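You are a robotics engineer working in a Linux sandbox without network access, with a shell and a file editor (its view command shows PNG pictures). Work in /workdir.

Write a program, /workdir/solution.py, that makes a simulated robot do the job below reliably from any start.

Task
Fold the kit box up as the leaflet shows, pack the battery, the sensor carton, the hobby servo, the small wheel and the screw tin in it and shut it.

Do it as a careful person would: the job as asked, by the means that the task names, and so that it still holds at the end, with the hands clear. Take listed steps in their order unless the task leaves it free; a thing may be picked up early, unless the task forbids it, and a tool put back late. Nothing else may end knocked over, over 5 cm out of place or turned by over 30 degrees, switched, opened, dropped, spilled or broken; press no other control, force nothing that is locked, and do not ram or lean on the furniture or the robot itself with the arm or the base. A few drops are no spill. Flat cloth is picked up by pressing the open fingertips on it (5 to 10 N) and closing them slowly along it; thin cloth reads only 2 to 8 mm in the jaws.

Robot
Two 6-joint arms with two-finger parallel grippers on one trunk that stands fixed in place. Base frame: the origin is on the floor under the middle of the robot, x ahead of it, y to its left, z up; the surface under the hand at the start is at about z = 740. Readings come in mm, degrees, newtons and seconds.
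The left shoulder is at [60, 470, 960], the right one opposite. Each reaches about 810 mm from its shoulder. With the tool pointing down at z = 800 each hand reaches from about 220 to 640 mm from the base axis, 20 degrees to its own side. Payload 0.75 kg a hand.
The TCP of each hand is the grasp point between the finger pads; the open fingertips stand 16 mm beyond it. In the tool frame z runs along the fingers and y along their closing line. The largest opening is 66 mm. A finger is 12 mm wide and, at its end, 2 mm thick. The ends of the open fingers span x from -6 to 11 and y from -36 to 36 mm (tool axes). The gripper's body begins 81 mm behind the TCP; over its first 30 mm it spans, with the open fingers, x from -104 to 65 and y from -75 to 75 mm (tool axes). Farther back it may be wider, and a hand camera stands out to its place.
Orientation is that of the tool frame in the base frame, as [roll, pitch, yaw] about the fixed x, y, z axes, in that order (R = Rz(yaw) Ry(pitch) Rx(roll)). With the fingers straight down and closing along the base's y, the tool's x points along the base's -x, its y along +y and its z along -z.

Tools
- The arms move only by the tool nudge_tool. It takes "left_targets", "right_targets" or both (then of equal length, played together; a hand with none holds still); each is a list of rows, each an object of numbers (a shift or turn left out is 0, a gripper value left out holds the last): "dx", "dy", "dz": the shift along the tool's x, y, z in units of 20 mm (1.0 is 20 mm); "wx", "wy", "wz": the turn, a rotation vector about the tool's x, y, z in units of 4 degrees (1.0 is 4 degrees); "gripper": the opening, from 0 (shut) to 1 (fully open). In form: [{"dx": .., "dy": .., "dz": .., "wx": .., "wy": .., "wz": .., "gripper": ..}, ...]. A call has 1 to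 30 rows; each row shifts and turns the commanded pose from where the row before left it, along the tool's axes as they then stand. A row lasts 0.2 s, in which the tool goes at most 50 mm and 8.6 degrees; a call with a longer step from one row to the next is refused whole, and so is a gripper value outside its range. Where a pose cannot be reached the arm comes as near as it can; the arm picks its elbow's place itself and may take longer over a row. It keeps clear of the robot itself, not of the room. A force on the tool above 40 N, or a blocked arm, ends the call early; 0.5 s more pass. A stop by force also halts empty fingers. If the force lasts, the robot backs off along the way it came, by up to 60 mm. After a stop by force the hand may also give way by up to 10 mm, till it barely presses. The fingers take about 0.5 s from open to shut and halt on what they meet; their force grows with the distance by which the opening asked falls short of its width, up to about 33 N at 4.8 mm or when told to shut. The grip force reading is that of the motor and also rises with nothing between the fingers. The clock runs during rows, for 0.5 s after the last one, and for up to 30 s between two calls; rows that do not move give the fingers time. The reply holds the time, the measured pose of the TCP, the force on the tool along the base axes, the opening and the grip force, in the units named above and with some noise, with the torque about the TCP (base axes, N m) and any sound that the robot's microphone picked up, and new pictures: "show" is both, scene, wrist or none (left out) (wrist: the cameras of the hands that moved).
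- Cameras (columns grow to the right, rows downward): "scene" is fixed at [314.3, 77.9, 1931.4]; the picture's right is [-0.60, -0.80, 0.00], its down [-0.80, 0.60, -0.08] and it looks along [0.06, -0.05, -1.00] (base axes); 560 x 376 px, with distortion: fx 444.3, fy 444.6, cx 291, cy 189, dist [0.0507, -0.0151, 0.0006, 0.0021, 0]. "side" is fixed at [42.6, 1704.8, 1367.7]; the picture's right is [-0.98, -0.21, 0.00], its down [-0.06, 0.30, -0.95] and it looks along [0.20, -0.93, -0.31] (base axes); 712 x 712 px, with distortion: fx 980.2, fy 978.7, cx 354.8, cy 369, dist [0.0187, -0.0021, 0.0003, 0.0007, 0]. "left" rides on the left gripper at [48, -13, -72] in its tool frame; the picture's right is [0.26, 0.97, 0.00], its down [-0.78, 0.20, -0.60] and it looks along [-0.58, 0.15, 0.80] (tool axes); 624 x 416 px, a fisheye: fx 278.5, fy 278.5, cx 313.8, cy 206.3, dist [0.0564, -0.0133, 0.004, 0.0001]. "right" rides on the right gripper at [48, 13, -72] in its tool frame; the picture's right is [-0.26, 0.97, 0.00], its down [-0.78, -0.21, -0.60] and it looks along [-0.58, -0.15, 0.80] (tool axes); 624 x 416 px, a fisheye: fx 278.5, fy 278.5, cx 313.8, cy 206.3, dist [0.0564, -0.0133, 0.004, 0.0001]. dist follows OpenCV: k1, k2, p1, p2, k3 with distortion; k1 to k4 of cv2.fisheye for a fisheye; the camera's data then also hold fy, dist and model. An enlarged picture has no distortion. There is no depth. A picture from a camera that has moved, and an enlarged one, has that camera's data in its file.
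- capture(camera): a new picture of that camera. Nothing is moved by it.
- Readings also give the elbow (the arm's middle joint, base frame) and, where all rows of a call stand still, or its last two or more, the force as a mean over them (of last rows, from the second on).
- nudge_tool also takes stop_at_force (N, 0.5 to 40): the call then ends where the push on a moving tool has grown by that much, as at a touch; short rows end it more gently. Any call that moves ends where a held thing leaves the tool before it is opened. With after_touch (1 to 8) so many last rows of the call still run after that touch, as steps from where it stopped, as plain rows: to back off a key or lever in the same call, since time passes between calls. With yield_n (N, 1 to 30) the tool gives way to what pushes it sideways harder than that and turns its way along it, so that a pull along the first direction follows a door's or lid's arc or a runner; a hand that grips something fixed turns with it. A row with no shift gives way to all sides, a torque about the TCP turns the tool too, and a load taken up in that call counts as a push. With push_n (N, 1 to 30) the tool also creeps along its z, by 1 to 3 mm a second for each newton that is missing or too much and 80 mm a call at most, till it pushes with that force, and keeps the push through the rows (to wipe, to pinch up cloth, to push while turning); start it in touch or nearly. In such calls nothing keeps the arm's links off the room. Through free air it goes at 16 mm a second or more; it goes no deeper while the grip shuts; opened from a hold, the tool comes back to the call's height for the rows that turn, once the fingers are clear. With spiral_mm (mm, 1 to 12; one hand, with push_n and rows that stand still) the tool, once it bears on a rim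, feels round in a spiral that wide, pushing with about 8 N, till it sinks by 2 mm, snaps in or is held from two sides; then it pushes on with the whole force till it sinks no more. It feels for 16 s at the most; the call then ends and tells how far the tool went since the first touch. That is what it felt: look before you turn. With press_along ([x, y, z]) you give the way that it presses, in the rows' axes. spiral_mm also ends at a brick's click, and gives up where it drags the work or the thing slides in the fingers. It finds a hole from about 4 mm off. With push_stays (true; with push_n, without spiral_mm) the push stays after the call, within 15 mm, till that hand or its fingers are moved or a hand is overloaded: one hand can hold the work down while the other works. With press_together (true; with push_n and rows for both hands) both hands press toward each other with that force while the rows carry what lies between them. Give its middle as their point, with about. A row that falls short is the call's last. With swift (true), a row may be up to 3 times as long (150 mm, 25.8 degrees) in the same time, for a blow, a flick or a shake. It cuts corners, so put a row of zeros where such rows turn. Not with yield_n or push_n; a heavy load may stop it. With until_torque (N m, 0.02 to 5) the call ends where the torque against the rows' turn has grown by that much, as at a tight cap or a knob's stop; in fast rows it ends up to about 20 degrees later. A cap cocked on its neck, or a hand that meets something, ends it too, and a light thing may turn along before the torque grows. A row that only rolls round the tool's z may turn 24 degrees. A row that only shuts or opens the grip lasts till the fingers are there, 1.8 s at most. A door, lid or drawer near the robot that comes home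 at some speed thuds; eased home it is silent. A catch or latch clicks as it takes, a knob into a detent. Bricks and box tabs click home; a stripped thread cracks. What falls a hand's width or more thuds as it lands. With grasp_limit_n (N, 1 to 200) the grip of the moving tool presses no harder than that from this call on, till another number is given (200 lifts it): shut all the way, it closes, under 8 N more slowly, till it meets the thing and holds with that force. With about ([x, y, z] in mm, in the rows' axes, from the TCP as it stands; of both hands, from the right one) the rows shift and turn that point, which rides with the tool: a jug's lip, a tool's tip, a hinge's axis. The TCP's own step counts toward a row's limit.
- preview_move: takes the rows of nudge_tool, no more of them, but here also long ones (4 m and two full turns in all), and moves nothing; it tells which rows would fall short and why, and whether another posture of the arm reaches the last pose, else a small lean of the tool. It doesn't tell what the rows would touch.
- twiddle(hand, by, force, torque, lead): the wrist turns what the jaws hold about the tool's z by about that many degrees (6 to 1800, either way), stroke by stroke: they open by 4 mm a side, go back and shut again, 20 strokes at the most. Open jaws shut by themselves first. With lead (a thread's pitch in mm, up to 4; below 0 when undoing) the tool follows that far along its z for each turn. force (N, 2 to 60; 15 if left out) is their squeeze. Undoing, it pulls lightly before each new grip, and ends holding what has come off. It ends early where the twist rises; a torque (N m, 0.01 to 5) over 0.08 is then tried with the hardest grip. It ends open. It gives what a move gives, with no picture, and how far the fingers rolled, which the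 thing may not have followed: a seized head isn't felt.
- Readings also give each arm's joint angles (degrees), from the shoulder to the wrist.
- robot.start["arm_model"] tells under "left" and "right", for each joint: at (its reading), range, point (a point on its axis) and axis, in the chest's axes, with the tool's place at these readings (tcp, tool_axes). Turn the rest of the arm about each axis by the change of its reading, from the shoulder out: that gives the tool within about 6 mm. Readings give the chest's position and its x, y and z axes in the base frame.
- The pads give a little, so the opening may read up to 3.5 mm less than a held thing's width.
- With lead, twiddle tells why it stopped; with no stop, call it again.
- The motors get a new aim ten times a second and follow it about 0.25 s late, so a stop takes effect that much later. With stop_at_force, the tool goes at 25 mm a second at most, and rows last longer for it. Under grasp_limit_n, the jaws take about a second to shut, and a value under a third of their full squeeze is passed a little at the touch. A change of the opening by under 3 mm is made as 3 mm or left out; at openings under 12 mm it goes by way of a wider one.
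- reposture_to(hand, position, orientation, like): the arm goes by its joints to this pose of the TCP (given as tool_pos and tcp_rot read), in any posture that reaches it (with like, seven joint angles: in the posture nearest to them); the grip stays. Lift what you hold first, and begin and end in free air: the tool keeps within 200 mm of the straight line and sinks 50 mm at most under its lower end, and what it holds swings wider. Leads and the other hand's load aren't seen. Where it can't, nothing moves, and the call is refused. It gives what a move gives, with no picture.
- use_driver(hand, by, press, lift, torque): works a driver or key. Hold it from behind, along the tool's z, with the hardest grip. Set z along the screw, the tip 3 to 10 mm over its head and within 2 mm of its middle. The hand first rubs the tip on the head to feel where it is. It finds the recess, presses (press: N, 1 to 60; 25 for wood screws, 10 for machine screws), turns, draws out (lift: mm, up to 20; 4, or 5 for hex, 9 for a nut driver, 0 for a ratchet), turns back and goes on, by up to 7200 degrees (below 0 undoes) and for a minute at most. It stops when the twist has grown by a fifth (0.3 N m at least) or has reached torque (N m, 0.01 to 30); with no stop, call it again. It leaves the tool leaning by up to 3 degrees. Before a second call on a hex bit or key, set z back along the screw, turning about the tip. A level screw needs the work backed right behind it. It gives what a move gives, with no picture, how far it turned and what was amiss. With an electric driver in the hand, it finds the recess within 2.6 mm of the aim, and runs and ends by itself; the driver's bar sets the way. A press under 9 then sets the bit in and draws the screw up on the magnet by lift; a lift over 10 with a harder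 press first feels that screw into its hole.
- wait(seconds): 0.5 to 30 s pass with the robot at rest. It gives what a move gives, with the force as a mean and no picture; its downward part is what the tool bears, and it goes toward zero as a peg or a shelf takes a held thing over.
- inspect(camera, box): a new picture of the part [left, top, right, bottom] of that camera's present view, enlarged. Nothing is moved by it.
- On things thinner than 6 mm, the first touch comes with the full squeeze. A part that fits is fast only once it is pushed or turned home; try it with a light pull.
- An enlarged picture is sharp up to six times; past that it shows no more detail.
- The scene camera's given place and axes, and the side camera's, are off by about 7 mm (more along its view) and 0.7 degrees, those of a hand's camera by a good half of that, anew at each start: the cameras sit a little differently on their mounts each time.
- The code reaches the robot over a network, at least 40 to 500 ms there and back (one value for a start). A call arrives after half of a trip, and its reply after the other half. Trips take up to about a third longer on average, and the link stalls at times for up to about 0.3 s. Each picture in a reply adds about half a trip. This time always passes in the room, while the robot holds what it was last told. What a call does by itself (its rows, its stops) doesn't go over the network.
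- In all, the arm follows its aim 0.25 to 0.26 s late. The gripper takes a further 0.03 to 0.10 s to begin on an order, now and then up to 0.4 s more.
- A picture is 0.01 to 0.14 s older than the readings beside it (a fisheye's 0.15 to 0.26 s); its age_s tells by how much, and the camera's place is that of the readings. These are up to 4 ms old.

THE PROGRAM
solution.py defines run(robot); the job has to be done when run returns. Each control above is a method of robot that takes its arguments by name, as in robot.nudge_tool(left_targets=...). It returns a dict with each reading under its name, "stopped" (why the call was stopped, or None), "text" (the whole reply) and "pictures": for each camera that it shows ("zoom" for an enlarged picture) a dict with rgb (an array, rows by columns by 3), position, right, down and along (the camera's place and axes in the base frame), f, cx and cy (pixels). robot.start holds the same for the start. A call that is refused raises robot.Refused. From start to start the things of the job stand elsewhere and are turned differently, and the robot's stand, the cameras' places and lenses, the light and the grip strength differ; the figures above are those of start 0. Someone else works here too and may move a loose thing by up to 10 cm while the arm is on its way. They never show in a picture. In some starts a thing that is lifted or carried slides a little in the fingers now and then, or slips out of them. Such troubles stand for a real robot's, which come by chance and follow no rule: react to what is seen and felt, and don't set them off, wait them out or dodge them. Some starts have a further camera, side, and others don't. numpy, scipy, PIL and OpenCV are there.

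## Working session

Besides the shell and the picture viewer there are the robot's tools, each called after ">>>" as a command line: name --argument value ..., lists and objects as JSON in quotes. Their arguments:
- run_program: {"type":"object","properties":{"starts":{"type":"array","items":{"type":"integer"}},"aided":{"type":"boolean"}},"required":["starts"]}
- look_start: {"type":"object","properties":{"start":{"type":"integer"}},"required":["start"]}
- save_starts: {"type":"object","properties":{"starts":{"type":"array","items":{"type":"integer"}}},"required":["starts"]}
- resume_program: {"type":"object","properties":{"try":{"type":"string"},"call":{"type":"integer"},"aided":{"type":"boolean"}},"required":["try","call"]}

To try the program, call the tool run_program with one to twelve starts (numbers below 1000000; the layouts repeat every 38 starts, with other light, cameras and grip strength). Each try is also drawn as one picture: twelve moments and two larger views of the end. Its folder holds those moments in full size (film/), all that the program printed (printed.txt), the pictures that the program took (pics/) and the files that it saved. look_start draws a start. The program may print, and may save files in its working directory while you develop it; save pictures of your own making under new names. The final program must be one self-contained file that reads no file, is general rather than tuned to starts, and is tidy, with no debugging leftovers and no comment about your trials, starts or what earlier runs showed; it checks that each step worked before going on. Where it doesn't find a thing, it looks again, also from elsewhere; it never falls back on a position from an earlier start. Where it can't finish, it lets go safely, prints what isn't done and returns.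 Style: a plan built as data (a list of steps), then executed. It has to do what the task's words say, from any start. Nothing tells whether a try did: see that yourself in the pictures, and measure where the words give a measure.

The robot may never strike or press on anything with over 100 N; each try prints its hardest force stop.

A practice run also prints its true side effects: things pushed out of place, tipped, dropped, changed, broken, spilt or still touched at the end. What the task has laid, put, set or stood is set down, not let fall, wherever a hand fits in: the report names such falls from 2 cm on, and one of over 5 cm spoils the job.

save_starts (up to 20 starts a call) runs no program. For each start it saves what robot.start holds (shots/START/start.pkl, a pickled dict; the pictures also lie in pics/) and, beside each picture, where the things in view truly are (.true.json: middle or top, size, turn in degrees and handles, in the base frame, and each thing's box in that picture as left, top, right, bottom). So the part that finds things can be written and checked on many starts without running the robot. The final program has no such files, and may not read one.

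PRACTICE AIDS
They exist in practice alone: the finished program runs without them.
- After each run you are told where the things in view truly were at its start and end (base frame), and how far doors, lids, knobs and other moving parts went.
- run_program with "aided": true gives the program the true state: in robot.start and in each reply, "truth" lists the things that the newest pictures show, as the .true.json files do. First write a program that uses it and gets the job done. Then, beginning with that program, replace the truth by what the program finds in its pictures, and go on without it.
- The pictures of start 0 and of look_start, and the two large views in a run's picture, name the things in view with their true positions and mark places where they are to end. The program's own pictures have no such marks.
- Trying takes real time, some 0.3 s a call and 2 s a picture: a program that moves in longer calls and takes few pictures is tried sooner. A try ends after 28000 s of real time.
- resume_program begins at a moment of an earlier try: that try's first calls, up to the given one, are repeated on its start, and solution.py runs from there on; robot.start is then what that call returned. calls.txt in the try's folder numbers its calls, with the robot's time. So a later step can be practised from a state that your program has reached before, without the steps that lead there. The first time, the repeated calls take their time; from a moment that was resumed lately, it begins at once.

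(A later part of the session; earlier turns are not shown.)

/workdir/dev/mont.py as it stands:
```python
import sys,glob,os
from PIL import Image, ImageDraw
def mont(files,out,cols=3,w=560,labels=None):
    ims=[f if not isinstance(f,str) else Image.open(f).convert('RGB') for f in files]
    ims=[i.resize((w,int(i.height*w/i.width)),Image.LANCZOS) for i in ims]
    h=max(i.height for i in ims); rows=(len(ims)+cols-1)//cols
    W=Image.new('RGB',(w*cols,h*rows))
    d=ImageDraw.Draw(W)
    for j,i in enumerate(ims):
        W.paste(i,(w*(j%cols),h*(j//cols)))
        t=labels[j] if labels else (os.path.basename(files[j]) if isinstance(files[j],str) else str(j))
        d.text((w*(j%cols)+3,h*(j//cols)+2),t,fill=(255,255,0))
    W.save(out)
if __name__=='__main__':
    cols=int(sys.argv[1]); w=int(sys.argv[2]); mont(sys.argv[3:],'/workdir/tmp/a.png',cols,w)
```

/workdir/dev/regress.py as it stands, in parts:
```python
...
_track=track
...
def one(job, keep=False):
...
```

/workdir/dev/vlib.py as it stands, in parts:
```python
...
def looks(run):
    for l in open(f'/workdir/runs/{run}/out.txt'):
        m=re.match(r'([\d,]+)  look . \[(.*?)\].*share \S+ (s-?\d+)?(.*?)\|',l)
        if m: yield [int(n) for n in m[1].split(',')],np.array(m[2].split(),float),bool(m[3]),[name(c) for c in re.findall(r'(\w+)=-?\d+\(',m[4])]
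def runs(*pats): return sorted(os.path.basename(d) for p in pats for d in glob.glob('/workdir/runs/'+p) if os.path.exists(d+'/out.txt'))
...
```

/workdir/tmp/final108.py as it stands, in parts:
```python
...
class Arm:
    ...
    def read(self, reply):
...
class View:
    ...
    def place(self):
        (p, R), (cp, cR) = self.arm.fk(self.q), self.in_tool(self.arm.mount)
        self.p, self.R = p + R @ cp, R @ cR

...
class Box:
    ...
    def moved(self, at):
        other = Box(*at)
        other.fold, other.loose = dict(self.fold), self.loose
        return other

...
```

>>> run_program --starts '[242,247,248,249]' --aided true

```text
start 242: the program ran to its end; ended at 1009 s after 296 calls; force stops 0; side effects: none; picture: runs/121_start242/film.png
truly, at the start (base frame, mm): kit box middle [380.0, -32.0, 741.0], turned -175.0 degrees; battery middle [428.0, 256.0, 749.0], turned -129.0 degrees; kit box inside top [380.0, -34.0, 743.0], turned -175.0 degrees; sensor carton middle [538.0, 208.0, 750.0], turned 71.0 degrees; hobby servo middle [287.0, 377.0, 750.0], turned 98.0 degrees; small wheel middle [315.0, -499.0, 750.0], turned 93.0 degrees; screw tin middle [432.0, -519.0, 750.0], turned 58.0 degrees; kit box right back ear middle [274.0, -165.0, 741.0], turned to 0.0 degrees (shut 90.0, open 0.0); kit box back wall middle [391.0, -155.0, 741.0], turned to -0.0 degrees (shut 90.0, open 0.0); kit box right front ear middle [251.0, 79.0, 741.0], turned to -0.0 degrees (shut 90.0, open 0.0); kit box right side middle [262.0, -43.0, 741.0], turned to 0.0 degrees (shut 90.0, open 0.0); kit box front wall middle [368.0, 91.0, 741.0], turned to -0.0 degrees (shut 90.0, open 0.0); kit box right lid wing middle [295.0, -286.0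, 741.0], turned to 0.0 degrees (shut 90.0, open 0.0); kit box wall top middle [365.0, 120.0, 741.0], turned to -0.0 degrees (shut 90.0, open 0.0); kit box lid middle [402.0, -272.0, 741.0], turned to 0.0 degrees (shut 90.0, open 0.0); kit box inner wall middle [362.0, 150.0, 741.0], turned to -0.0 degrees (shut 90.0, open 0.0)
truly, at the end (base frame, mm): kit box middle [403.0, 25.0, 741.0], turned 180.0 degrees; battery middle [376.0, 16.0, 752.0], turned 179.0 degrees; kit box inside top [403.0, 23.0, 743.0], turned 180.0 degrees; sensor carton middle [437.0, 61.0, 753.0], turned -91.0 degrees; hobby servo middle [366.0, 65.0, 753.0], turned 0.0 degrees; small wheel middle [439.0, -24.0, 753.0], turned -171.0 degrees; screw tin middle [369.0, -34.0, 753.0], turned 156.0 degrees; kit box wall top middle [404.0, 118.0, 794.0], turned to 94.2 degrees (shut 90.0, open 0.0); kit box front wall middle [404.0, 122.0, 768.0], turned to 89.5 degrees (shut 90.0, open 0.0); kit box inner wall middle [404.0, 115.0, 768.0], turned to 85.0 degrees (shut 90.0, open 0.0); kit box lid flap middle [404.0, 110.0, 767.0], turned to 85.9 degrees (shut 90.0, open 0.0); kit box right front ear middle [343.0, 119.0, 767.0], turned to 89.6 degrees (shut 90.0, open 0.0); kit box left front ear middle [466.0, 118.0, 768.0], turned to 89.6 degrees (shut 90.0, open 0.0); kit box lid middle [403.0, 18.0, 792.0], turned to 93.9 degrees (shut 90.0, open 0.0); kit box right side middle [313.0, 26.0, 768.0], turned to 91.2 degrees (shut 90.0, open 0.0); kit box right lid wing middle [318.0, 21.0, 771.0], turned to 93.6 degrees (shut 90.0, open 0.0)
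truly, parts that move: kit box right back ear turns from 90 (shut) to 0 (open) degrees: 0 at the start, -75 to 157.4 on the way, 90.1 at the end; kit box back wall turns from 90 (shut) to 0 (open) degrees: -0 at the start, -0.2 to 90.5 on the way, 87.7 at the end; kit box right front ear turns from 90 (shut) to 0 (open) degrees: -0 at the start, -75 to 152.4 on the way, 89.6 at the end; kit box right side turns from 90 (shut) to 0 (open) degrees: 0 at the start, 0 to 159.9 on the way, 91.2 at the end; kit box front wall turns from 90 (shut) to 0 (open) degrees: -0 at the start, -0.2 to 90.5 on the way, 89.5 at the end; kit box right lid wing turns from 90 (shut) to 0 (open) degrees: 0 at the start, 0 to 159.2 on the way, 93.6 at the end; kit box wall top turns from 90 (shut) to 0 (open) degrees: -0 at the start, -0 to 96.2 on the way, 94.2 at the end; kit box lid turns from 90 (shut) to 0 (open) degrees: 0 at the start, -2.6 to 93.9 on the way, 93.9 at the end

start 247: the program ran to its end; ended at 940 s after 296 calls; force stops 0; side effects: none; picture: runs/121_start247/film.png
truly, at the start (base frame, mm): kit box middle [434.0, 55.0, 741.0], turned -167.0 degrees; battery middle [542.0, 334.0, 749.0], turned 9.0 degrees; kit box inside top [434.0, 54.0, 743.0], turned -167.0 degrees; sensor carton middle [643.0, 337.0, 750.0], turned 87.0 degrees; hobby servo middle [395.0, 401.0, 750.0], turned -8.0 degrees; small wheel middle [485.0, -440.0, 750.0], turned -75.0 degrees; screw tin middle [588.0, -351.0, 750.0], turned 170.0 degrees; kit box wall top middle [399.0, 205.0, 741.0], turned to -0.0 degrees (shut 90.0, open 0.0); kit box inner wall middle [393.0, 233.0, 741.0], turned to -0.0 degrees (shut 90.0, open 0.0); kit box front wall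 middle [406.0, 176.0, 741.0], turned to -0.0 degrees (shut 90.0, open 0.0); kit box right front ear middle [291.0, 148.0, 741.0], turned to -0.0 degrees (shut 90.0, open 0.0); kit box right back ear middle [346.0, -91.0, 741.0], turned to 0.0 degrees (shut 90.0, open 0.0); kit box left front ear middle [521.0, 201.0, 741.0], turned to -0.0 degrees (shut 90.0, open 0.0); kit box right side middle [319.0, 29.0, 741.0], turned to 0.0 degrees (shut 90.0, open 0.0); kit box right lid wing middle [384.0, -207.0, 741.0], turned to 0.0 degrees (shut 90.0, open 0.0); kit box back wall middle [461.0, -65.0, 741.0], turned to -0.0 degrees (shut 90.0, open 0.0)
truly, at the end (base frame, mm): kit box middle [415.0, 36.0, 741.0], turned 179.0 degrees; battery middle [385.0, 31.0, 752.0], turned -1.0 degrees; kit box inside top [415.0, 34.0, 743.0], turned 179.0 degrees; sensor carton middle [450.0, 79.0, 753.0], turned 89.0 degrees; hobby servo middle [377.0, 87.0, 753.0], turned -1.0 degrees; small wheel middle [447.0, -13.0, 753.0], turned 8.0 degrees; screw tin middle [377.0, -24.0, 753.0], turned -114.0 degrees; kit box wall top middle [417.0, 130.0, 795.0], turned to 83.1 degrees (shut 90.0, open 0.0); kit box front wall middle [417.0, 133.0, 768.0], turned to 89.5 degrees (shut 90.0, open 0.0); kit box inner wall middle [417.0, 126.0, 769.0], turned to 96.1 degrees (shut 90.0, open 0.0); kit box lid flap middle [417.0, 121.0, 766.0], turned to 85.8 degrees (shut 90.0, open 0.0); kit box right front ear middle [355.0, 131.0, 767.0], turned to 89.6 degrees (shut 90.0, open 0.0); kit box left front ear middle [478.0, 129.0, 767.0], turned to 89.6 degrees (shut 90.0, open 0.0); kit box lid middle [415.0, 29.0, 791.0], turned to 94.1 degrees (shut 90.0, open 0.0); kit box right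 side middle [324.0, 38.0, 768.0], turned to 91.2 degrees (shut 90.0, open 0.0); kit box right lid wing middle [330.0, 33.0, 771.0], turned to 95.0 degrees (shut 90.0, open 0.0)
truly, parts that move: kit box wall top turns from 90 (shut) to 0 (open) degrees: -0 at the start, -0.1 to 96.4 on the way, 83.1 at the end; kit box inner wall turns from 90 (shut) to 0 (open) degrees: -0 at the start, -0 to 100 on the way, 96.1 at the end; kit box front wall turns from 90 (shut) to 0 (open) degrees: -0 at the start, -0.2 to 90.5 on the way, 89.5 at the end; kit box right front ear turns from 90 (shut) to 0 (open) degrees: -0 at the start, -73.1 to 153.9 on the way, 89.6 at the end; kit box right back ear turns from 90 (shut) to 0 (open) degrees: 0 at the start, -73.1 to 158 on the way, 91.3 at the end; kit box left front ear turns from 90 (shut) to 0 (open) degrees: -0 at the start, -75.7 to 151.6 on the way, 89.6 at the end; kit box right side turns from 90 (shut) to 0 (open) degrees: 0 at the start, 0 to 159.3 on the way, 91.2 at the end; kit box right lid wing turns from 90 (shut) to 0 (open) degrees: 0 at the start, 0 to 160.7 on the way, 95 at the end

start 248: the program ran to its end; ended at 1029 s after 298 calls; force stops 0; side effects: none; picture: runs/121_start248/film.png
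truly, at the start (base frame, mm): kit box middle [426.0, 135.0, 741.0], turned 150.0 degrees; battery middle [297.0, 400.0, 749.0], turned 144.0 degrees; kit box inside top [425.0, 133.0, 743.0], turned 150.0 degrees; sensor carton middle [550.0, 409.0, 750.0], turned 84.0 degrees; hobby servo middle [448.0, 400.0, 750.0], turned 147.0 degrees; small wheel middle [291.0, -328.0, 750.0], turned -172.0 degrees; screw tin middle [432.0, -332.0, 750.0], turned -88.0 degrees; kit box right front ear middle [385.0, 300.0, 741.0], turned to -0.0 degrees (shut 90.0, open 0.0); kit box right side middle [323.0, 193.0, 741.0], turned to 0.0 degrees (shut 90.0, open 0.0); kit box front wall middle [487.0, 241.0, 741.0], turned to -0.0 degrees (shut 90.0, open 0.0); kit box wall top middle [502.0, 267.0, 741.0], turned to -0.0 degrees (shut 90.0, open 0.0); kit box inner wall middle [517.0, 293.0, 741.0], turned to -0.0 degrees (shut 90.0, open 0.0); kit box right back ear middle [262.0, 87.0, 741.0], turned to 0.0 degrees (shut 90.0, open 0.0); kit box lid middle [305.0, -75.0, 741.0], turned to 0.0 degrees (shut 90.0, open 0.0); kit box right lid wing middle [210.0, -24.0, 741.0], turned to 0.0 degrees (shut 90.0, open 0.0); kit box back wall middle [364.0, 28.0, 741.0], turned to -0.0 degrees (shut 90.0, open 0.0)
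truly, at the end (base frame, mm): kit box middle [413.0, 36.0, 741.0], turned 180.0 degrees; battery middle [383.0, 32.0, 752.0], turned -180.0 degrees; kit box inside top [413.0, 34.0, 743.0], turned 180.0 degrees; sensor carton middle [447.0, 78.0, 753.0], turned 90.0 degrees; hobby servo middle [372.0, 85.0, 753.0], turned 1.0 degrees; small wheel middle [449.0, -17.0, 753.0], turned -134.0 degrees; screw tin middle [381.0, -19.0, 753.0], turned -41.0 degrees; kit box wall top middle [413.0, 129.0, 795.0], turned to 81.5 degrees (shut 90.0, open 0.0); kit box front wall middle [413.0, 133.0, 768.0], turned to 89.5 degrees (shut 90.0, open 0.0); kit box inner wall middle [413.0, 126.0, 769.0], turned to 97.7 degrees (shut 90.0, open 0.0); kit box lid flap middle [413.0, 121.0, 766.0], turned to 85.5 degrees (shut 90.0, open 0.0); kit box right front ear middle [351.0, 129.0, 767.0], turned to 89.6 degrees (shut 90.0, open 0.0); kit box left front ear middle [475.0, 129.0, 768.0], turned to 89.6 degrees (shut 90.0, open 0.0); kit box lid middle [413.0, 29.0, 791.0], turned to 94.3 degrees (shut 90.0, open 0.0); kit box right side middle [322.0, 36.0, 768.0], turned to 91.1 degrees (shut 90.0, open 0.0); kit box right lid wing middle [328.0, 32.0, 770.0], turned to 96.9 degrees (shut 90.0, open 0.0)
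truly, parts that move: kit box right front ear turns from 90 (shut) to 0 (open) degrees: -0 at the start, -71.4 to 154.6 on the way, 89.6 at the end; kit box right side turns from 90 (shut) to 0 (open) degrees: 0 at the start, 0 to 158.8 on the way, 91.1 at the end; kit box front wall turns from 90 (shut) to 0 (open) degrees: -0 at the start, -0.1 to 90.5 on the way, 89.5 at the end; kit box wall top turns from 90 (shut) to 0 (open) degrees: -0 at the start, -0.2 to 95.3 on the way, 81.5 at the end; kit box inner wall turns from 90 (shut) to 0 (open) degrees: -0 at the start, -0 to 109.8 on the way, 97.7 at the end; kit box right back ear turns from 90 (shut) to 0 (open) degrees: 0 at the start, -71.3 to 154.7 on the way, 89.5 at the end; kit box lid turns from 90 (shut) to 0 (open) degrees: 0 at the start, -2.7 to 94.3 on the way, 94.3 at the end; kit box right lid wing turns from 90 (shut) to 0 (open) degrees: 0 at the start, 0 to 165 on the way, 96.9 at the end

start 249: the program ran to its end; ended at 1026 s after 297 calls; force stops 0; side effects: none; picture: runs/121_start249/film.png
truly, at the start (base frame, mm): kit box middle [330.0, 4.0, 741.0], turned -176.0 degrees; battery middle [435.0, 346.0, 749.0], turned 144.0 degrees; kit box inside top [330.0, 2.0, 743.0], turned -176.0 degrees; sensor carton middle [283.0, 450.0, 750.0], turned -53.0 degrees; hobby servo middle [291.0, 320.0, 750.0], turned -127.0 degrees; small wheel middle [457.0, -415.0, 750.0], turned -125.0 degrees; screw tin middle [259.0, -491.0, 750.0], turned 169.0 degrees; kit box back wall middle [340.0, -119.0, 741.0], turned to -0.0 degrees (shut 90.0, open 0.0); kit box left back ear middle [457.0, -109.0, 741.0], turned to 0.0 degrees (shut 90.0, open 0.0); kit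 box lid middle [349.0, -237.0, 741.0], turned to 0.0 degrees (shut 90.0, open 0.0); kit box left lid wing middle [457.0, -232.0, 741.0], turned to 0.0 degrees (shut 90.0, open 0.0); kit box front wall middle [321.0, 127.0, 741.0], turned to -0.0 degrees (shut 90.0, open 0.0); kit box wall top middle [318.0, 157.0, 741.0], turned to -0.0 degrees (shut 90.0, open 0.0); kit box inner wall middle [316.0, 186.0, 741.0], turned to -0.0 degrees (shut 90.0, open 0.0); kit box right back ear middle [222.0, -127.0, 741.0], turned to 0.0 degrees (shut 90.0, open 0.0); kit box right lid wing middle [242.0, -249.0, 741.0], turned to 0.0 degrees (shut 90.0, open 0.0)
truly, at the end (base frame, mm): kit box middle [414.0, 36.0, 741.0], turned -180.0 degrees; battery middle [384.0, 31.0, 752.0], turned -180.0 degrees; kit box inside top [414.0, 34.0, 743.0], turned -180.0 degrees; sensor carton middle [450.0, 79.0, 753.0], turned -89.0 degrees; hobby servo middle [376.0, 83.0, 753.0], turned -179.0 degrees; small wheel middle [446.0, -18.0, 753.0], turned -32.0 degrees; screw tin middle [377.0, -24.0, 753.0], turned -96.0 degrees; kit box wall top middle [414.0, 129.0, 795.0], turned to 82.4 degrees (shut 90.0, open 0.0); kit box front wall middle [414.0, 133.0, 768.0], turned to 89.5 degrees (shut 90.0, open 0.0); kit box inner wall middle [414.0, 126.0, 769.0], turned to 96.8 degrees (shut 90.0, open 0.0); kit box lid flap middle [414.0, 121.0, 766.0], turned to 85.6 degrees (shut 90.0, open 0.0); kit box right front ear middle [352.0, 129.0, 767.0], turned to 89.6 degrees (shut 90.0, open 0.0); kit box left front ear middle [475.0, 129.0, 767.0], turned to 89.6 degrees (shut 90.0, open 0.0); kit box lid middle [414.0, 29.0, 791.0], turned to 94.2 degrees (shut 90.0, open 0.0); kit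 box right lid wing middle [330.0, 31.0, 770.0], turned to 98.2 degrees (shut 90.0, open 0.0); kit box right side middle [323.0, 36.0, 768.0], turned to 91.0 degrees (shut 90.0, open 0.0)
truly, parts that move: kit box back wall turns from 90 (shut) to 0 (open) degrees: -0 at the start, -1 to 90.5 on the way, 87.8 at the end; kit box left back ear turns from 90 (shut) to 0 (open) degrees: 0 at the start, -74.8 to 151.2 on the way, 89.5 at the end; kit box lid turns from 90 (shut) to 0 (open) degrees: 0 at the start, -2.4 to 94.2 on the way, 94.2 at the end; kit box left lid wing turns from 90 (shut) to 0 (open) degrees: 0 at the start, 0 to 166.5 on the way, 98.2 at the end; kit box front wall turns from 90 (shut) to 0 (open) degrees: -0 at the start, -0.1 to 90.5 on the way, 89.5 at the end; kit box wall top turns from 90 (shut) to 0 (open) degrees: -0 at the start, -0.1 to 96.6 on the way, 82.4 at the end; kit box inner wall turns from 90 (shut) to 0 (open) degrees: -0 at the start, -0 to 99.9 on the way, 96.8 at the end; kit box right back ear turns from 90 (shut) to 0 (open) degrees: 0 at the start, -68.8 to 154.4 on the way, 89.7 at the end
Trouble trying to pack the small wheel: the hand met something at the small wheel
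```

```bash
cd /workdir; cp tmp/final108.py solution.py; for s in 242 247 248 249; do echo == $s; grep -E "TROUBLE|STOP|DONE|GAVE|CRASH" runs/121_start$s/out.txt | cut -c1-170; sed -n '/== 8 /,/== 9 /p' runs/121_start$s/out.txt | grep -v look| cut -c1-120;  sed -n '/== 22 /,$p' runs/121_start$s/out.txt | grep look | cut -c1-130; done
```

```text
== 242
296 DONE t=1009
105 == 8 fold down the inner wall t=356
110    miss [1.4 6.4 7.9] l [-44 -87  24] F[ 4 -4  7] w20 | r [ 4 71  3] F[-1 -1 24] w0
111 !! {'heard': 'click, click'}
113 == 9 fold in the far back ear t=393
260,261  look r [400.8   7.7 179.3] err [ 3.8 -2.3  0.3] share 0.79/2 s218 back=1(?) lid=0(-0) | front=90 top=82 inner=97 flap=65 
262  look l [401.    8.2 179.5] err [ 4.  -1.8  0.5] share 0.79/1   | 
269,270  look r [402.4   9.  179.4] err [ 4.4 -1.  -0.6] share 0.70/2 s213 back=4(?) lid=7(?) | front=90 top=94 inner=85 flap=66 R
276,277,278  look r [402.1   4.1 180.1] err [ 4.1 -6.9  0.1] share 0.57/36 s301 back=48(?) lid=26(?) | front=90 top=94 inner=85 fl
283  look l [402.   11.3 180.6] err [ 4.  -1.7 -0.4] share 0.80/1   | 
291  look l [406.8  23.  179.7] err [ 3.8 -2.  -0.3] share 0.83/9   | 
293,294  look r [407.6  22.2 179.6] err [ 4.6 -2.8 -0.4] share 0.71/2 s190 back=103(?) lid=77(94) | front=90 top=94 inner=85 lid=9
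== 247
296 DONE t=940
84 == 8 fold down the inner wall t=281
89    miss [-0.6  7.5  6.4] l [-46 -86  22] F[ 4 -3  7] w20 | r [ 2 74  3] F[-2 -3 21] w0
90 !! {'heard': 'click, click'}
92 == 9 fold in the far back ear t=316
257,258  look r [406.4  23.  179.2] err [0.4 0.  0.2] share 0.81/2 s238 back=-0(?) lid=0(-0) | front=90 top=83 inner=96 flap=66 Rs
259  look l [408.   22.2 179.2] err [ 2.  -0.8  0.2] share 0.79/1   | 
266,267  look r [407.3  24.2 179. ] err [1.3 2.2 0. ] share 0.69/2 s233 back=3(?) lid=9(?) | front=90 top=83 inner=96 flap=66 Rs=9
273,274  look r [407.5  20.6 179.3] err [ 0.5 -1.4  0.3] share 0.68/2 s266 back=46(?) lid=26(?) | front=90 top=83 inner=96 flap=66
280  look l [410.6  24.  179.8] err [3.6 0.  0.8] share 0.80/1   | 
283  look l [410.8  24.4 179.9] err [ 2.8 -0.6  0.9] share 0.81/1   | 
291  look l [417.   36.2 179.8] err [2.  0.2 0.8] share 0.79/9   | 
293,294  look r [415.4  37.1 179.3] err [0.4 1.1 0.3] share 0.67/2 s212 back=100(?) lid=79(94) | front=90 top=83 inner=96 lid=94 f
== 248
298 DONE t=1028
103 == 8 fold down the inner wall t=349
108    miss [-2.4  5.1  5.6] l [-47 -88  22] F[ 4 -2  7] w20 | r [-1 71  3] F[ 0  0 28] w0
110    miss [-2.  -0.3 -0. ] l [-47 -94  23] F[ 2 -2  2] w9 | r [-1 71  3] F[ 0  0 26] w0
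111 !! {'heard': 'click, click'}
111    miss [ 2.5  0.3 -1.6] l [-47 -95  23] F[ 2 -2  1] w9 | r [ 77 -92  54] F[ 1  5 23] w0
114 == 9 fold in the far back ear t=400
262,263  look r [408.9  18.3 177.9] err [-1.1 -3.7 -0.1] share 0.76/2 s242 back=1(?) lid=-0(-0) | front=90 top=81 inner=98 flap=67
264  look l [410.6  19.6 178. ] err [ 0.6 -2.4  0. ] share 0.74/1   | 
271,272  look r [410.3  18.3 178.4] err [-0.7 -3.7 -0.6] share 0.76/2 s232 back=10(?) lid=-4(?) | front=90 top=81 inner=98 flap=66
278,279  look r [409.7  15.8 178.4] err [-1.3 -6.2 -0.6] share 0.61/18 s278 back=47(?) lid=28(?) | front=90 top=81 inner=98 flap=6
285  look l [411.   21.4 178.9] err [ 0.  -2.6 -0.1] share 0.76/1   | 
293  look l [411.9  33.6 179.5] err [-1.1 -2.4 -0.5] share 0.82/9   | 
295,296  look r [412.4  31.7 179.1] err [-0.6 -4.3 -0.9] share 0.66/2 s204 back=101(?) lid=78(94) | front=90 top=82 inner=98 lid=9
== 249
224 TROUBLE the hand met something at the small wheel ['pack', 'grasp']
297 DONE t=1026
93 == 8 fold down the inner wall t=343
98    miss [-1.   5.9  7.2] l [-46 -87  23] F[ 4 -4  7] w20 | r [ 1 74  2] F[-1 -1 23] w0
99 !! {'heard': 'click, click'}
101 == 9 fold in the far back ear t=380
259,260  look r [407.9  17.9 178.3] err [ 2.9 -2.1  0.3] share 0.78/2 s224 back=2(?) lid=-2(-0) | front=90 top=82 inner=97 flap=65
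261  look l [408.5  18.2 178.2] err [ 3.5 -1.8  0.2] share 0.73/1   | 
268,269  look r [409.   19.  178.5] err [ 3.  -1.  -0.5] share 0.70/2 s205 back=5(?) lid=8(?) | front=90 top=82 inner=97 flap=66 R
275,276  look r [409.9  15.6 179.3] err [ 2.9 -4.4 -0.7] share 0.68/18 s232 back=47(?) lid=26(?) | front=90 top=82 inner=97 flap=6
281  look l [412.3  20.4 179.6] err [ 5.3 -1.6 -0.4] share 0.79/1   | 
284  look l [412.4  20.6 179.8] err [ 5.4 -2.4 -0.2] share 0.74/1   | 
292  look l [418.4  33.9 180.1] err [ 4.4 -2.1  0.1] share 0.83/9   | 
294,295  look r [417.5  33.1 179.8] err [ 3.5 -2.9 -0.2] share 0.72/2 s212 back=101(?) lid=78(94) | front=90 top=82 inner=97 lid=9
```

```bash
cd /workdir; cat dev/regress.py | head -60; cat src/c_cam.py | sed -n 1,110p; sed -n 218,228p runs/121_start249/out.txt | cut -c1-10 >/dev/null; grep -B6 -A8 TROUBLE runs/121_start249/out.txt | cut -c1-170
```

```text
# usage: regress.py 'RUNS*' ...   (env SRC, OFF, ALL)
exec(open('/workdir/dev/vlib.py').read())
from multiprocessing import Pool
_track=track
def track(*a):
    global CNT; CNT+=1; return _track(*a)
def short(name): return name if isinstance(name, str) else ('R' if name[1] > 0 else 'L') + ''.join(w[0] for w in name[0].split())
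def folds_of(cs):
    c=cs[0]
    if c=='front': return [{'front': a, 'top': .2 * b + b * b / 800, 'inner': .8 * b - b * b / 800} for a in (0, *range(10, 92, 5)) for b in (*range(0, 40, 4), *range(40, 181, 10))]
    if c=='lid': return [{c:a} for a in np.arange(56, 93, 1.5)]
    if c=='back': return [{'back': a, 'lid': b} for a in range(0, 91, 5) for b in range(0, 91, 5) if b < 1.2 * a + 10]+[{'back': a * 2 / 3, 'lid': a / 3} for a in np.arange(1.5, 20, 1.5)]
    if 'ear' in c[0]: return [{c:a} for a in np.arange(-72,116,5.)]
    return [{c:a,**dict.fromkeys(cs[1:],b)} for a in np.arange(0,125,4.) for b in ((0,-14,-28,-42) if cs[1:] else (0,))]
def one(job, keep=False):
    global CNT; CNT=0
    run,ns,at,scanned,cs=job; L=[load(run,n) for n in ns]; box,_,T,true=L[-1]; views=[l[1] for l in L]; true={k:v for l in L for k,v in l[3].items()}
    if os.environ.get('OFF'):
        rng=np.random.default_rng(ns[0]); a=rng.uniform(0,6.28); r=float(os.environ['OFF']); box.at=box.at+(r*np.cos(a),r*np.sin(a),rng.normal()*r/8)
    t0=time.time(); b,share,score=locate(box,views,cs,folds_of(cs) if scanned else None)
    t=T['kit box']; err=np.r_[b.at[:2]-t['centre'][:2],wrap(b.at[2]-t['yaw'])]
    r=(run,ns,share,CNT//(1+scanned),score,scanned,[(short(c),b.fold[c],true.get(c,np.nan)) for c in cs],err,time.time()-t0)
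    return (r,b,views) if keep else r
def show(r): print(r[0],r[1],'%.2f/%d s%.0f'%r[2:5],' '.join('%s=%.0f(%.0f)'%c for c in r[6]),r[7],'%.1fs'%r[8])
if __name__=='__main__':
    if ':' in sys.argv[1]:
        ims=[];labels=[]
        for a in sys.argv[1:]:
            run,n=a.split(':'); job,=[(run,*l) for l in looks(run) if int(n) in l[0]]; r,b,views=one(job,True); show(r)
            ims+=[overlay(v,b) for v in views]; labels+=[a]*len(views)
        mont(ims,'/workdir/tmp/a.png',3 if len(ims)>4 else 2,630 if len(ims)>4 else 800,labels); sys.exit()
    jobs=[(run,*l) for run in runs(*sys.argv[1:]) for l in looks(run) if os.path.exists(f'/workdir/runs/{run}/v{l[0][0]:03d}.pkl')]
    if os.environ.get('ONLY'): jobs=[j for j in jobs if j[4] and re.match(os.environ['ONLY'],short(j[4][0]))]
    t=time.time()
    with Pool(2) as p: R=p.map(one,jobs,4)
    e=np.array([c[1]-c[2] for r in R if r[5] for c in r[6][:1]]); e=np.abs(e[~np.isnan(e)])
    print(len(R),'looks %.0f s; mean share %.3f'%(time.time()-t,np.mean([r[2] for r in R])),'share<.65:',sum(r[2]<.65 for r in R),'angle err median %.1f, >4: %d, >7: %d of %d'%(np.median(e),(e>4).sum(),(e>7).sum(),len(e)))
    if os.environ.get('OFF'):
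        ok=np.array([np.abs(r[7][:2]).max()<9 and abs(r[7][2])<2.5 for r in R]); s=np.array([r[2] for r in R])
        print('right',np.histogram(s[ok],np.arange(.2,1.15,.1))[0],'wrong',np.histogram(s[~ok],np.arange(.2,1.15,.1))[0],sum(s<.2))
        R=[r for r,o,x in zip(R,ok,s) if not o and x>.65]
    for r in R:
        if os.environ.get('ALL') or any(abs(c[1]-c[2])>6 for c in r[6]) or r[2]<.56 or r[5] and r[4]<8 or np.abs(r[7][:2]).max()>10: show(r)

# ---------------------------------------------------------------- pictures

class View:
    """One picture with its lens and its place; p and R may be replaced by better values."""

    def __init__(self, pic):
        self.p = np.array(pic['position'], float)
        self.R = nearest_rotation(np.column_stack([pic['right'], pic['down'], pic['along']]))
        self.f, self.c = vec(pic['f'], pic.get('fy', pic['f'])), vec(pic['cx'], pic['cy'])
        self.model, self.k = pic.get('model'), pic.get('dist')
        self.rgb = cv2.GaussianBlur(pic['rgb'].astype(np.float32), (0, 0), .7)
        self.size = vec(*pic['rgb'].shape[1::-1])
        red, blue = self.rgb[..., 0], self.rgb[..., 2]
        self.red, self.blueness = red.copy(), (blue - red) / (blue + red + 20)
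        dark = (self.rgb.max(2) < .18 * np.percentile(red, 97)) & (blue < 1.25 * red + 4)
        dark = cv2.morphologyEx(dark.astype(np.float32), cv2.MORPH_OPEN, np.ones((9, 9)))
        self.hidden = cv2.dilate(dark, np.ones((11, 11)))
        self.void = self.board = self.bare = None
        self.arm = None
        self.table_hue, self.table_level = self.table_colour()

    def table_colour(self):
        """Hue and brightness of the blue table, as logarithms."""
        xs, ys = np.meshgrid(np.arange(250, 700, 12.), np.arange(-560, 560, 12.))
        P = np.c_[xs.ravel(), ys.ravel(), np.full(xs.size, TABLE)]
        uv = self.project(P)
        log = np.log(self.sample(self.rgb, uv)[self.inside(uv) & (unit(P - self.p) @ self.R[:, 2] > .3)] + 6)
        if len(log) < 20:
            return vec(-.23, .27), 4.
        blue = log[:, 2] - log[:, 0]
        log = log[blue >= np.percentile(blue, 92) - .2]
        return np.median(log[:, ::2] - log[:, 1:2], 0), np.median(log[:, 1])

    def lens(self, Q):
        """Pixels of points given in the camera's axes."""
        k = self.k
        if self.model == 'fisheye':
            r = np.hypot(Q[..., 0], Q[..., 1]) + 1e-9
            t = np.arctan2(r, Q[..., 2])
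            m = Q[..., :2] * (t * np.polyval([k[3], k[2], k[1], k[0], 1], t * t) / r)[..., None]
        else:
            m = Q[..., :2] / np.maximum(Q[..., 2:], 1e-6)
            if self.model:
                x, y = m[..., 0], m[..., 1]
                r2 = np.minimum(x * x + y * y, 2)
                g = np.polyval([k[4], k[1], k[0], 1], r2)
                m = np.stack([x * g + 2 * k[2] * x * y + k[3] * (r2 + 2 * x * x),
                              y * g + 2 * k[3] * x * y + k[2] * (r2 + 2 * y * y)], -1)
        return m * self.f + self.c

    def project(self, P):
        return self.lens((P - self.p) @ self.R)

    def rays(self, uv):
        uv = np.array(uv, float).reshape(-1, 2)
        m = (uv - self.c) / self.f
        if self.model == 'fisheye':
            d, k = np.linalg.norm(m, axis=1) + 1e-9, self.k
            t = d
            for _ in range(8):
                t = d / np.polyval([k[3], k[2], k[1], k[0], 1], t * t)
            return np.c_[m * (np.sin(t) / d)[:, None], np.cos(t)] @ self.R.T
        Q = np.c_[m, np.ones(len(m))]
        for _ in range(6):
            Q[:, :2] += (uv - self.lens(Q)) / self.f
        return unit(Q) @ self.R.T

    def on_level(self, uv, z):
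        d = self.rays(uv)
        return self.p + d * ((z - self.p[2]) / np.minimum(d[:, 2], -1e-3))[:, None]

    def inside(self, uv, rim=3):
        return np.all((uv > rim) & (uv < self.size - 1 - rim), axis=-1)

    def clear(self, uv):
        return self.inside(uv) & (self.sample(self.hidden, uv) < .5)

    def sample(self, image, uv):
        flat = uv.reshape(len(uv), -1, 2).astype(np.float32)
        out = cv2.remap(image, flat[..., 0], flat[..., 1], cv2.INTER_LINEAR, borderValue=0)
        return out.reshape(uv.shape[:-1] + image.shape[2:])

    def ride_on(self, arm, edge=-np.inf, stand=None):
        """Notes the arm's state and the camera's given place in the tool's axes; edge: the x of the table's edge."""
        tcp, R = arm.reading
        self.arm, self.q, self.width = arm, arm.q.copy(), arm.width
        self.seat = R.T @ (self.p - tcp) - TIP, R.T @ self.R
        self.place()
        self.note_ground(edge, stand)
        return self

    def note_ground(self, edge, stand):
        """Where the room beyond the table's edge, the white leaflet or the bare table lies behind the card."""
        columns, rows = (np.arange(3.5, n, 8) for n in self.size)
        x, y, _ = self.on_level(lattice(columns, rows), TABLE).T
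        self.void, on_table = (cv2.resize(np.float32(where).reshape(len(columns), -1).T, self.hidden.shape[::-1])
                               for where in (x < edge, (x > edge) & (x < 850) & (np.abs(y) < 560)))
        self.hidden *= self.void < .1
        self.hide_fingers()
        self.board = np.zeros_like(self.void)
        if stand is not None:
            rim = np.vstack([np.linspace(stand[i], stand[j], 20) for i, j in ((0, 1), (1, 3), (3, 2), (2, 0))])
            rim = rim[unit(rim - self.p) @ self.R[:, 2] > -.5]
            if len(rim) > 2:
                cv2.fillPoly(self.board, [np.int32(self.project(rim))], 1)
        blue = self.blueness / (self.table_hue[1] - self.table_hue[0])
        self.bare = np.float32(np.clip(10 * blue - 1.8, self.board - 1, 1) * (1 - self.hidden) * on_table)

    def hide_fingers(self):
219  look r [408.4  19.  178.3] err [ 4.4 -1.   0.3] share 0.85/1   | 
220  sight hobby servo True [372.7  65.9 269. ] 0.88 in [368.0, 69.0, 753.0]
220 == 18 pack the small wheel t=757
221  look l [408.   18.9 178.2] err [ 4.  -1.1  0.2] share 0.76/1   | 
222  sight small wheel True [ 460. -416.    0.] 0.90  [457.0, -415.0, 750.0]
223  sight small wheel True [ 461. -416.    0.] 0.90  [482.0, -449.0, 750.0]
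224 TROUBLE the hand met something at the small wheel ['pack', 'grasp']
224    at l [   0 -260  147] F[-3  1  0] w66 | r [-68 433  20] F[13  1 34] w66
225   peek trouble front=90 top=82 inner=97 flap=65 Rfe=90 Rw=98 Lfe=90 Lw=98
229   found again [408.   18.9 178.2]
230  look l [408.5  18.6 178.1] err [ 4.5 -1.4  0.1] share 0.75/1   | 
231  sight small wheel True [ 493. -456.    0.] 0.87  [489.0, -456.0, 750.0]
232  sight small wheel True [ 493. -457.    0.] 0.90  [489.0, -456.0, 750.0]
234    miss [-1.  -0.3 -0.2] l [   0 -261  152] F[1 0 0] w66 | r [-101  472    4] F[2 0 1] w52
236  look l [408.9  18.9 178.2] err [ 4.9 -1.1  0.2] share 0.70/1   | 
```

```bash
cd /workdir; cat dev/vlib.py | head -50; cat > dev/e45.py <<'EOF'
exec(open('/workdir/dev/regress.py').read().split("if __name__")[0])
jobs=[(run,*l) for run in runs(*sys.argv[1:]) for l in looks(run) if os.path.exists(f'/workdir/runs/{run}/v{l[0][0]:03d}.pkl')]
jobs=[j for j in jobs if j[4] and j[4][0]=='back']
def f(j):
    r,b,views=one(j,True)
    if sum(c[1] for c in r[6])<30: return None
    per=[]
    for v in views:
        for w in views: w.place()
        per.append(_track(b.moved(b.at),[v],(),[('front ear',1),('front ear',-1)],(6,4,2.5)))
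    return '%s %s %.2f s%.0f %s %s | %s'%(r[0],r[1],r[2],r[4],' '.join('%s=%.0f(%.0f)'%c for c in r[6]),r[7],' '.join('%.2f/%.2f'%tuple(p) for p in per))
with Pool(2) as p:
    for s in p.imap(f,jobs):
        if s: print(s,flush=True)
EOF
timeout 550 python3 dev/e45.py '121_*' '085_start124' '085_start118' '106_*' '099_*' 2>&1 | tail -40
```

```text
# offline helpers: saved views with the truth
import sys, pickle, glob, json, os, time, re, numpy as np, cv2
sys.path.insert(0,'/workdir/dev')
for f in sorted(glob.glob(os.environ.get('SRC','/workdir/src')+'/[a-f]_*.py')): exec(open(f).read())
np.set_printoptions(precision=1, suppress=True, linewidth=200)
from PIL import Image
from mont import mont
NAMES = {'front': 'front wall', 'top': 'wall top', 'inner': 'inner wall', 'back': 'back wall', 'lid': 'lid', 'flap': 'lid flap'}
for _s, _w in ((1, 'right'), (-1, 'left')):
    NAMES.update({('side', _s): _w + ' side', ('front ear', _s): _w + ' front ear', ('back ear', _s): _w + ' back ear', ('wing', _s): _w + ' lid wing'})
def name(c):
    if c[0] in 'RL': return ({'s':'side','fe':'front ear','be':'back ear','w':'wing'}[c[1:]], 1 if c[0]=='R' else -1)
    return c
class A: mount=np.zeros(6)
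EDGE={3:275,8:275,16:275,19:275,22:275,26:275,29:285,35:275,27:340}
import functools
@functools.cache
def jobdict(run): return pickle.load(open(max(glob.glob(f'/workdir/runs/{run}/ck_*.pkl'),key=os.path.getmtime),'rb'))[3]
def load(run,n):
    b, views, _, T, fresh = pickle.load(open(f'/workdir/runs/{run}/v{n:03d}.pkl','rb'))
    box=Box(0,0,0); box.__dict__.update(b[1]); d,rgb=views[0]; d=d[1]; rgb=cv2.imdecode(rgb,1)
    pic=dict(position=d['p'],right=d['R'][:,0],down=d['R'][:,1],along=d['R'][:,2],f=d['f'][0],fy=d['f'][1],cx=d['c'][0],cy=d['c'][1],model=d['model'],dist=d['k'],rgb=rgb)
    v=View(pic); v.rgb=rgb.astype(np.float32); v.red=v.rgb[...,0].copy(); v.arm=A; v.seat=d['seat']; v.width=d['width']
    J=jobdict(run); v.note_ground(J['edge'],J['stand'])
    v.place=lambda v=v,p=v.p,R=v.R: v.__dict__.update(p=p,R=R)
    true={c:T['kit box '+n]['now'] for c,n in NAMES.items() if 'kit box '+n in fresh}
    return box,v,T,true
def looks(run):
    for l in open(f'/workdir/runs/{run}/out.txt'):
        m=re.match(r'([\d,]+)  look . \[(.*?)\].*share \S+ (s-?\d+)?(.*?)\|',l)
        if m: yield [int(n) for n in m[1].split(',')],np.array(m[2].split(),float),bool(m[3]),[name(c) for c in re.findall(r'(\w+)=-?\d+\(',m[4])]
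def runs(*pats): return sorted(os.path.basename(d) for p in pats for d in glob.glob('/workdir/runs/'+p) if os.path.exists(d+'/out.txt'))
def overlay(view,box,k=1.5):
    im=cv2.resize((255*(view.rgb/255)**.7).astype('u1'),None,fx=k,fy=k); rims=visible_rims(view,box)
    if rims:
        good,e=colour_edges(view,*rims[2:5],2.5)
        for p,q,g in zip(rims[2],e,good): cv2.circle(im,tuple(int(c) for c in np.round((p*k+(k-1)/2)*4)),7,(0,255,0) if g and np.linalg.norm(p-q)<2 else (255,0,0),-1,cv2.LINE_AA,2)
    return Image.fromarray(im)
085_start118 [272, 273, 274] 0.63 s342 back=48(nan) lid=25(nan) [ 2.  -4.5 -0.5] | 0.50/0.60 0.64/0.50 0.92/0.59
085_start118 [289, 290] 0.72 s212 back=102(nan) lid=78(94) [ 0.2 -4.3 -0.6] | 0.61/0.92 0.72/0.72
085_start124 [270, 271, 272] 0.51 s298 back=45(nan) lid=29(nan) [ 8.3 -3.9 -0.6] | 0.61/0.72 0.68/0.10 0.88/0.17
085_start124 [287, 288] 0.68 s198 back=101(nan) lid=79(94) [ 8.1 -1.8 -0.1] | 0.83/0.83 0.65/0.79
099_start118 [326, 327, 328] 0.64 s318 back=47(nan) lid=26(28) [ 1.8 -4.6  0.6] | 0.53/0.62 0.67/0.52 0.83/0.54
099_start118 [343, 344] 0.68 s196 back=103(nan) lid=77(94) [-0.2 -3.6 -0.5] | 0.55/0.94 0.69/0.72
106_start222 [318, 319] 0.61 s162 back=45(nan) lid=29(nan) [-4.8 -3.8 -0.1] | 0.62/0.82 0.59/0.83
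106_start222 [335, 336] 0.69 s172 back=101(nan) lid=79(94) [-5.8 -1.7 -0.3] | 0.71/0.81 0.65/0.80
106_start226 [293, 294] 0.69 s210 back=45(nan) lid=29(nan) [ 2.9  0.6 -0.1] | 0.65/0.73 0.75/0.61
106_start226 [309, 310] 0.76 s201 back=100(nan) lid=80(94) [ 2.8 -1.9  0.1] | 0.79/0.85 0.66/0.83
106_start230 [311, 312] 0.64 s184 back=44(nan) lid=30(28) [ 3.3 -7.4 -0.5] | 0.63/0.71 0.67/0.38
106_start230 [327, 328] 0.73 s205 back=101(nan) lid=78(94) [ 2.9 -6.7 -0.2] | 0.75/0.94 0.66/0.83
106_start231 [272, 273] 0.61 s202 back=46(nan) lid=27(nan) [-2.  -5.2  0. ] | 0.59/0.74 0.66/0.53
106_start231 [288, 289] 0.79 s206 back=102(nan) lid=78(94) [-1.3 -4.5 -0.2] | 0.79/0.95 0.71/0.87
121_start242 [276, 277, 278] 0.60 s334 back=48(nan) lid=26(nan) [ 4.  -7.1  0.1] | 0.58/0.68 0.67/0.40 0.85/0.48
121_start242 [293, 294] 0.71 s206 back=103(nan) lid=77(94) [ 4.4 -3.  -0.5] | 0.75/0.94 0.67/0.86
121_start247 [273, 274] 0.68 s276 back=46(nan) lid=26(nan) [ 0.4 -1.4  0.3] | 0.66/0.76 0.73/0.51
121_start247 [293, 294] 0.68 s212 back=100(nan) lid=79(94) [0.5 1.1 0.3] | 0.70/0.89 0.69/0.84
121_start248 [278, 279] 0.58 s201 back=47(nan) lid=28(nan) [-1.3 -5.9 -0.6] | 0.59/0.62 0.80/0.48
121_start248 [295, 296] 0.66 s196 back=102(nan) lid=78(94) [-0.7 -4.2 -0.9] | 0.56/0.93 0.68/0.79
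121_start249 [275, 276] 0.69 s249 back=46(nan) lid=26(nan) [ 2.9 -4.1 -0.7] | 0.60/0.76 0.79/0.54
121_start249 [294, 295] 0.71 s215 back=101(nan) lid=78(94) [ 3.4 -2.8 -0.2] | 0.77/0.91 0.66/0.78
```

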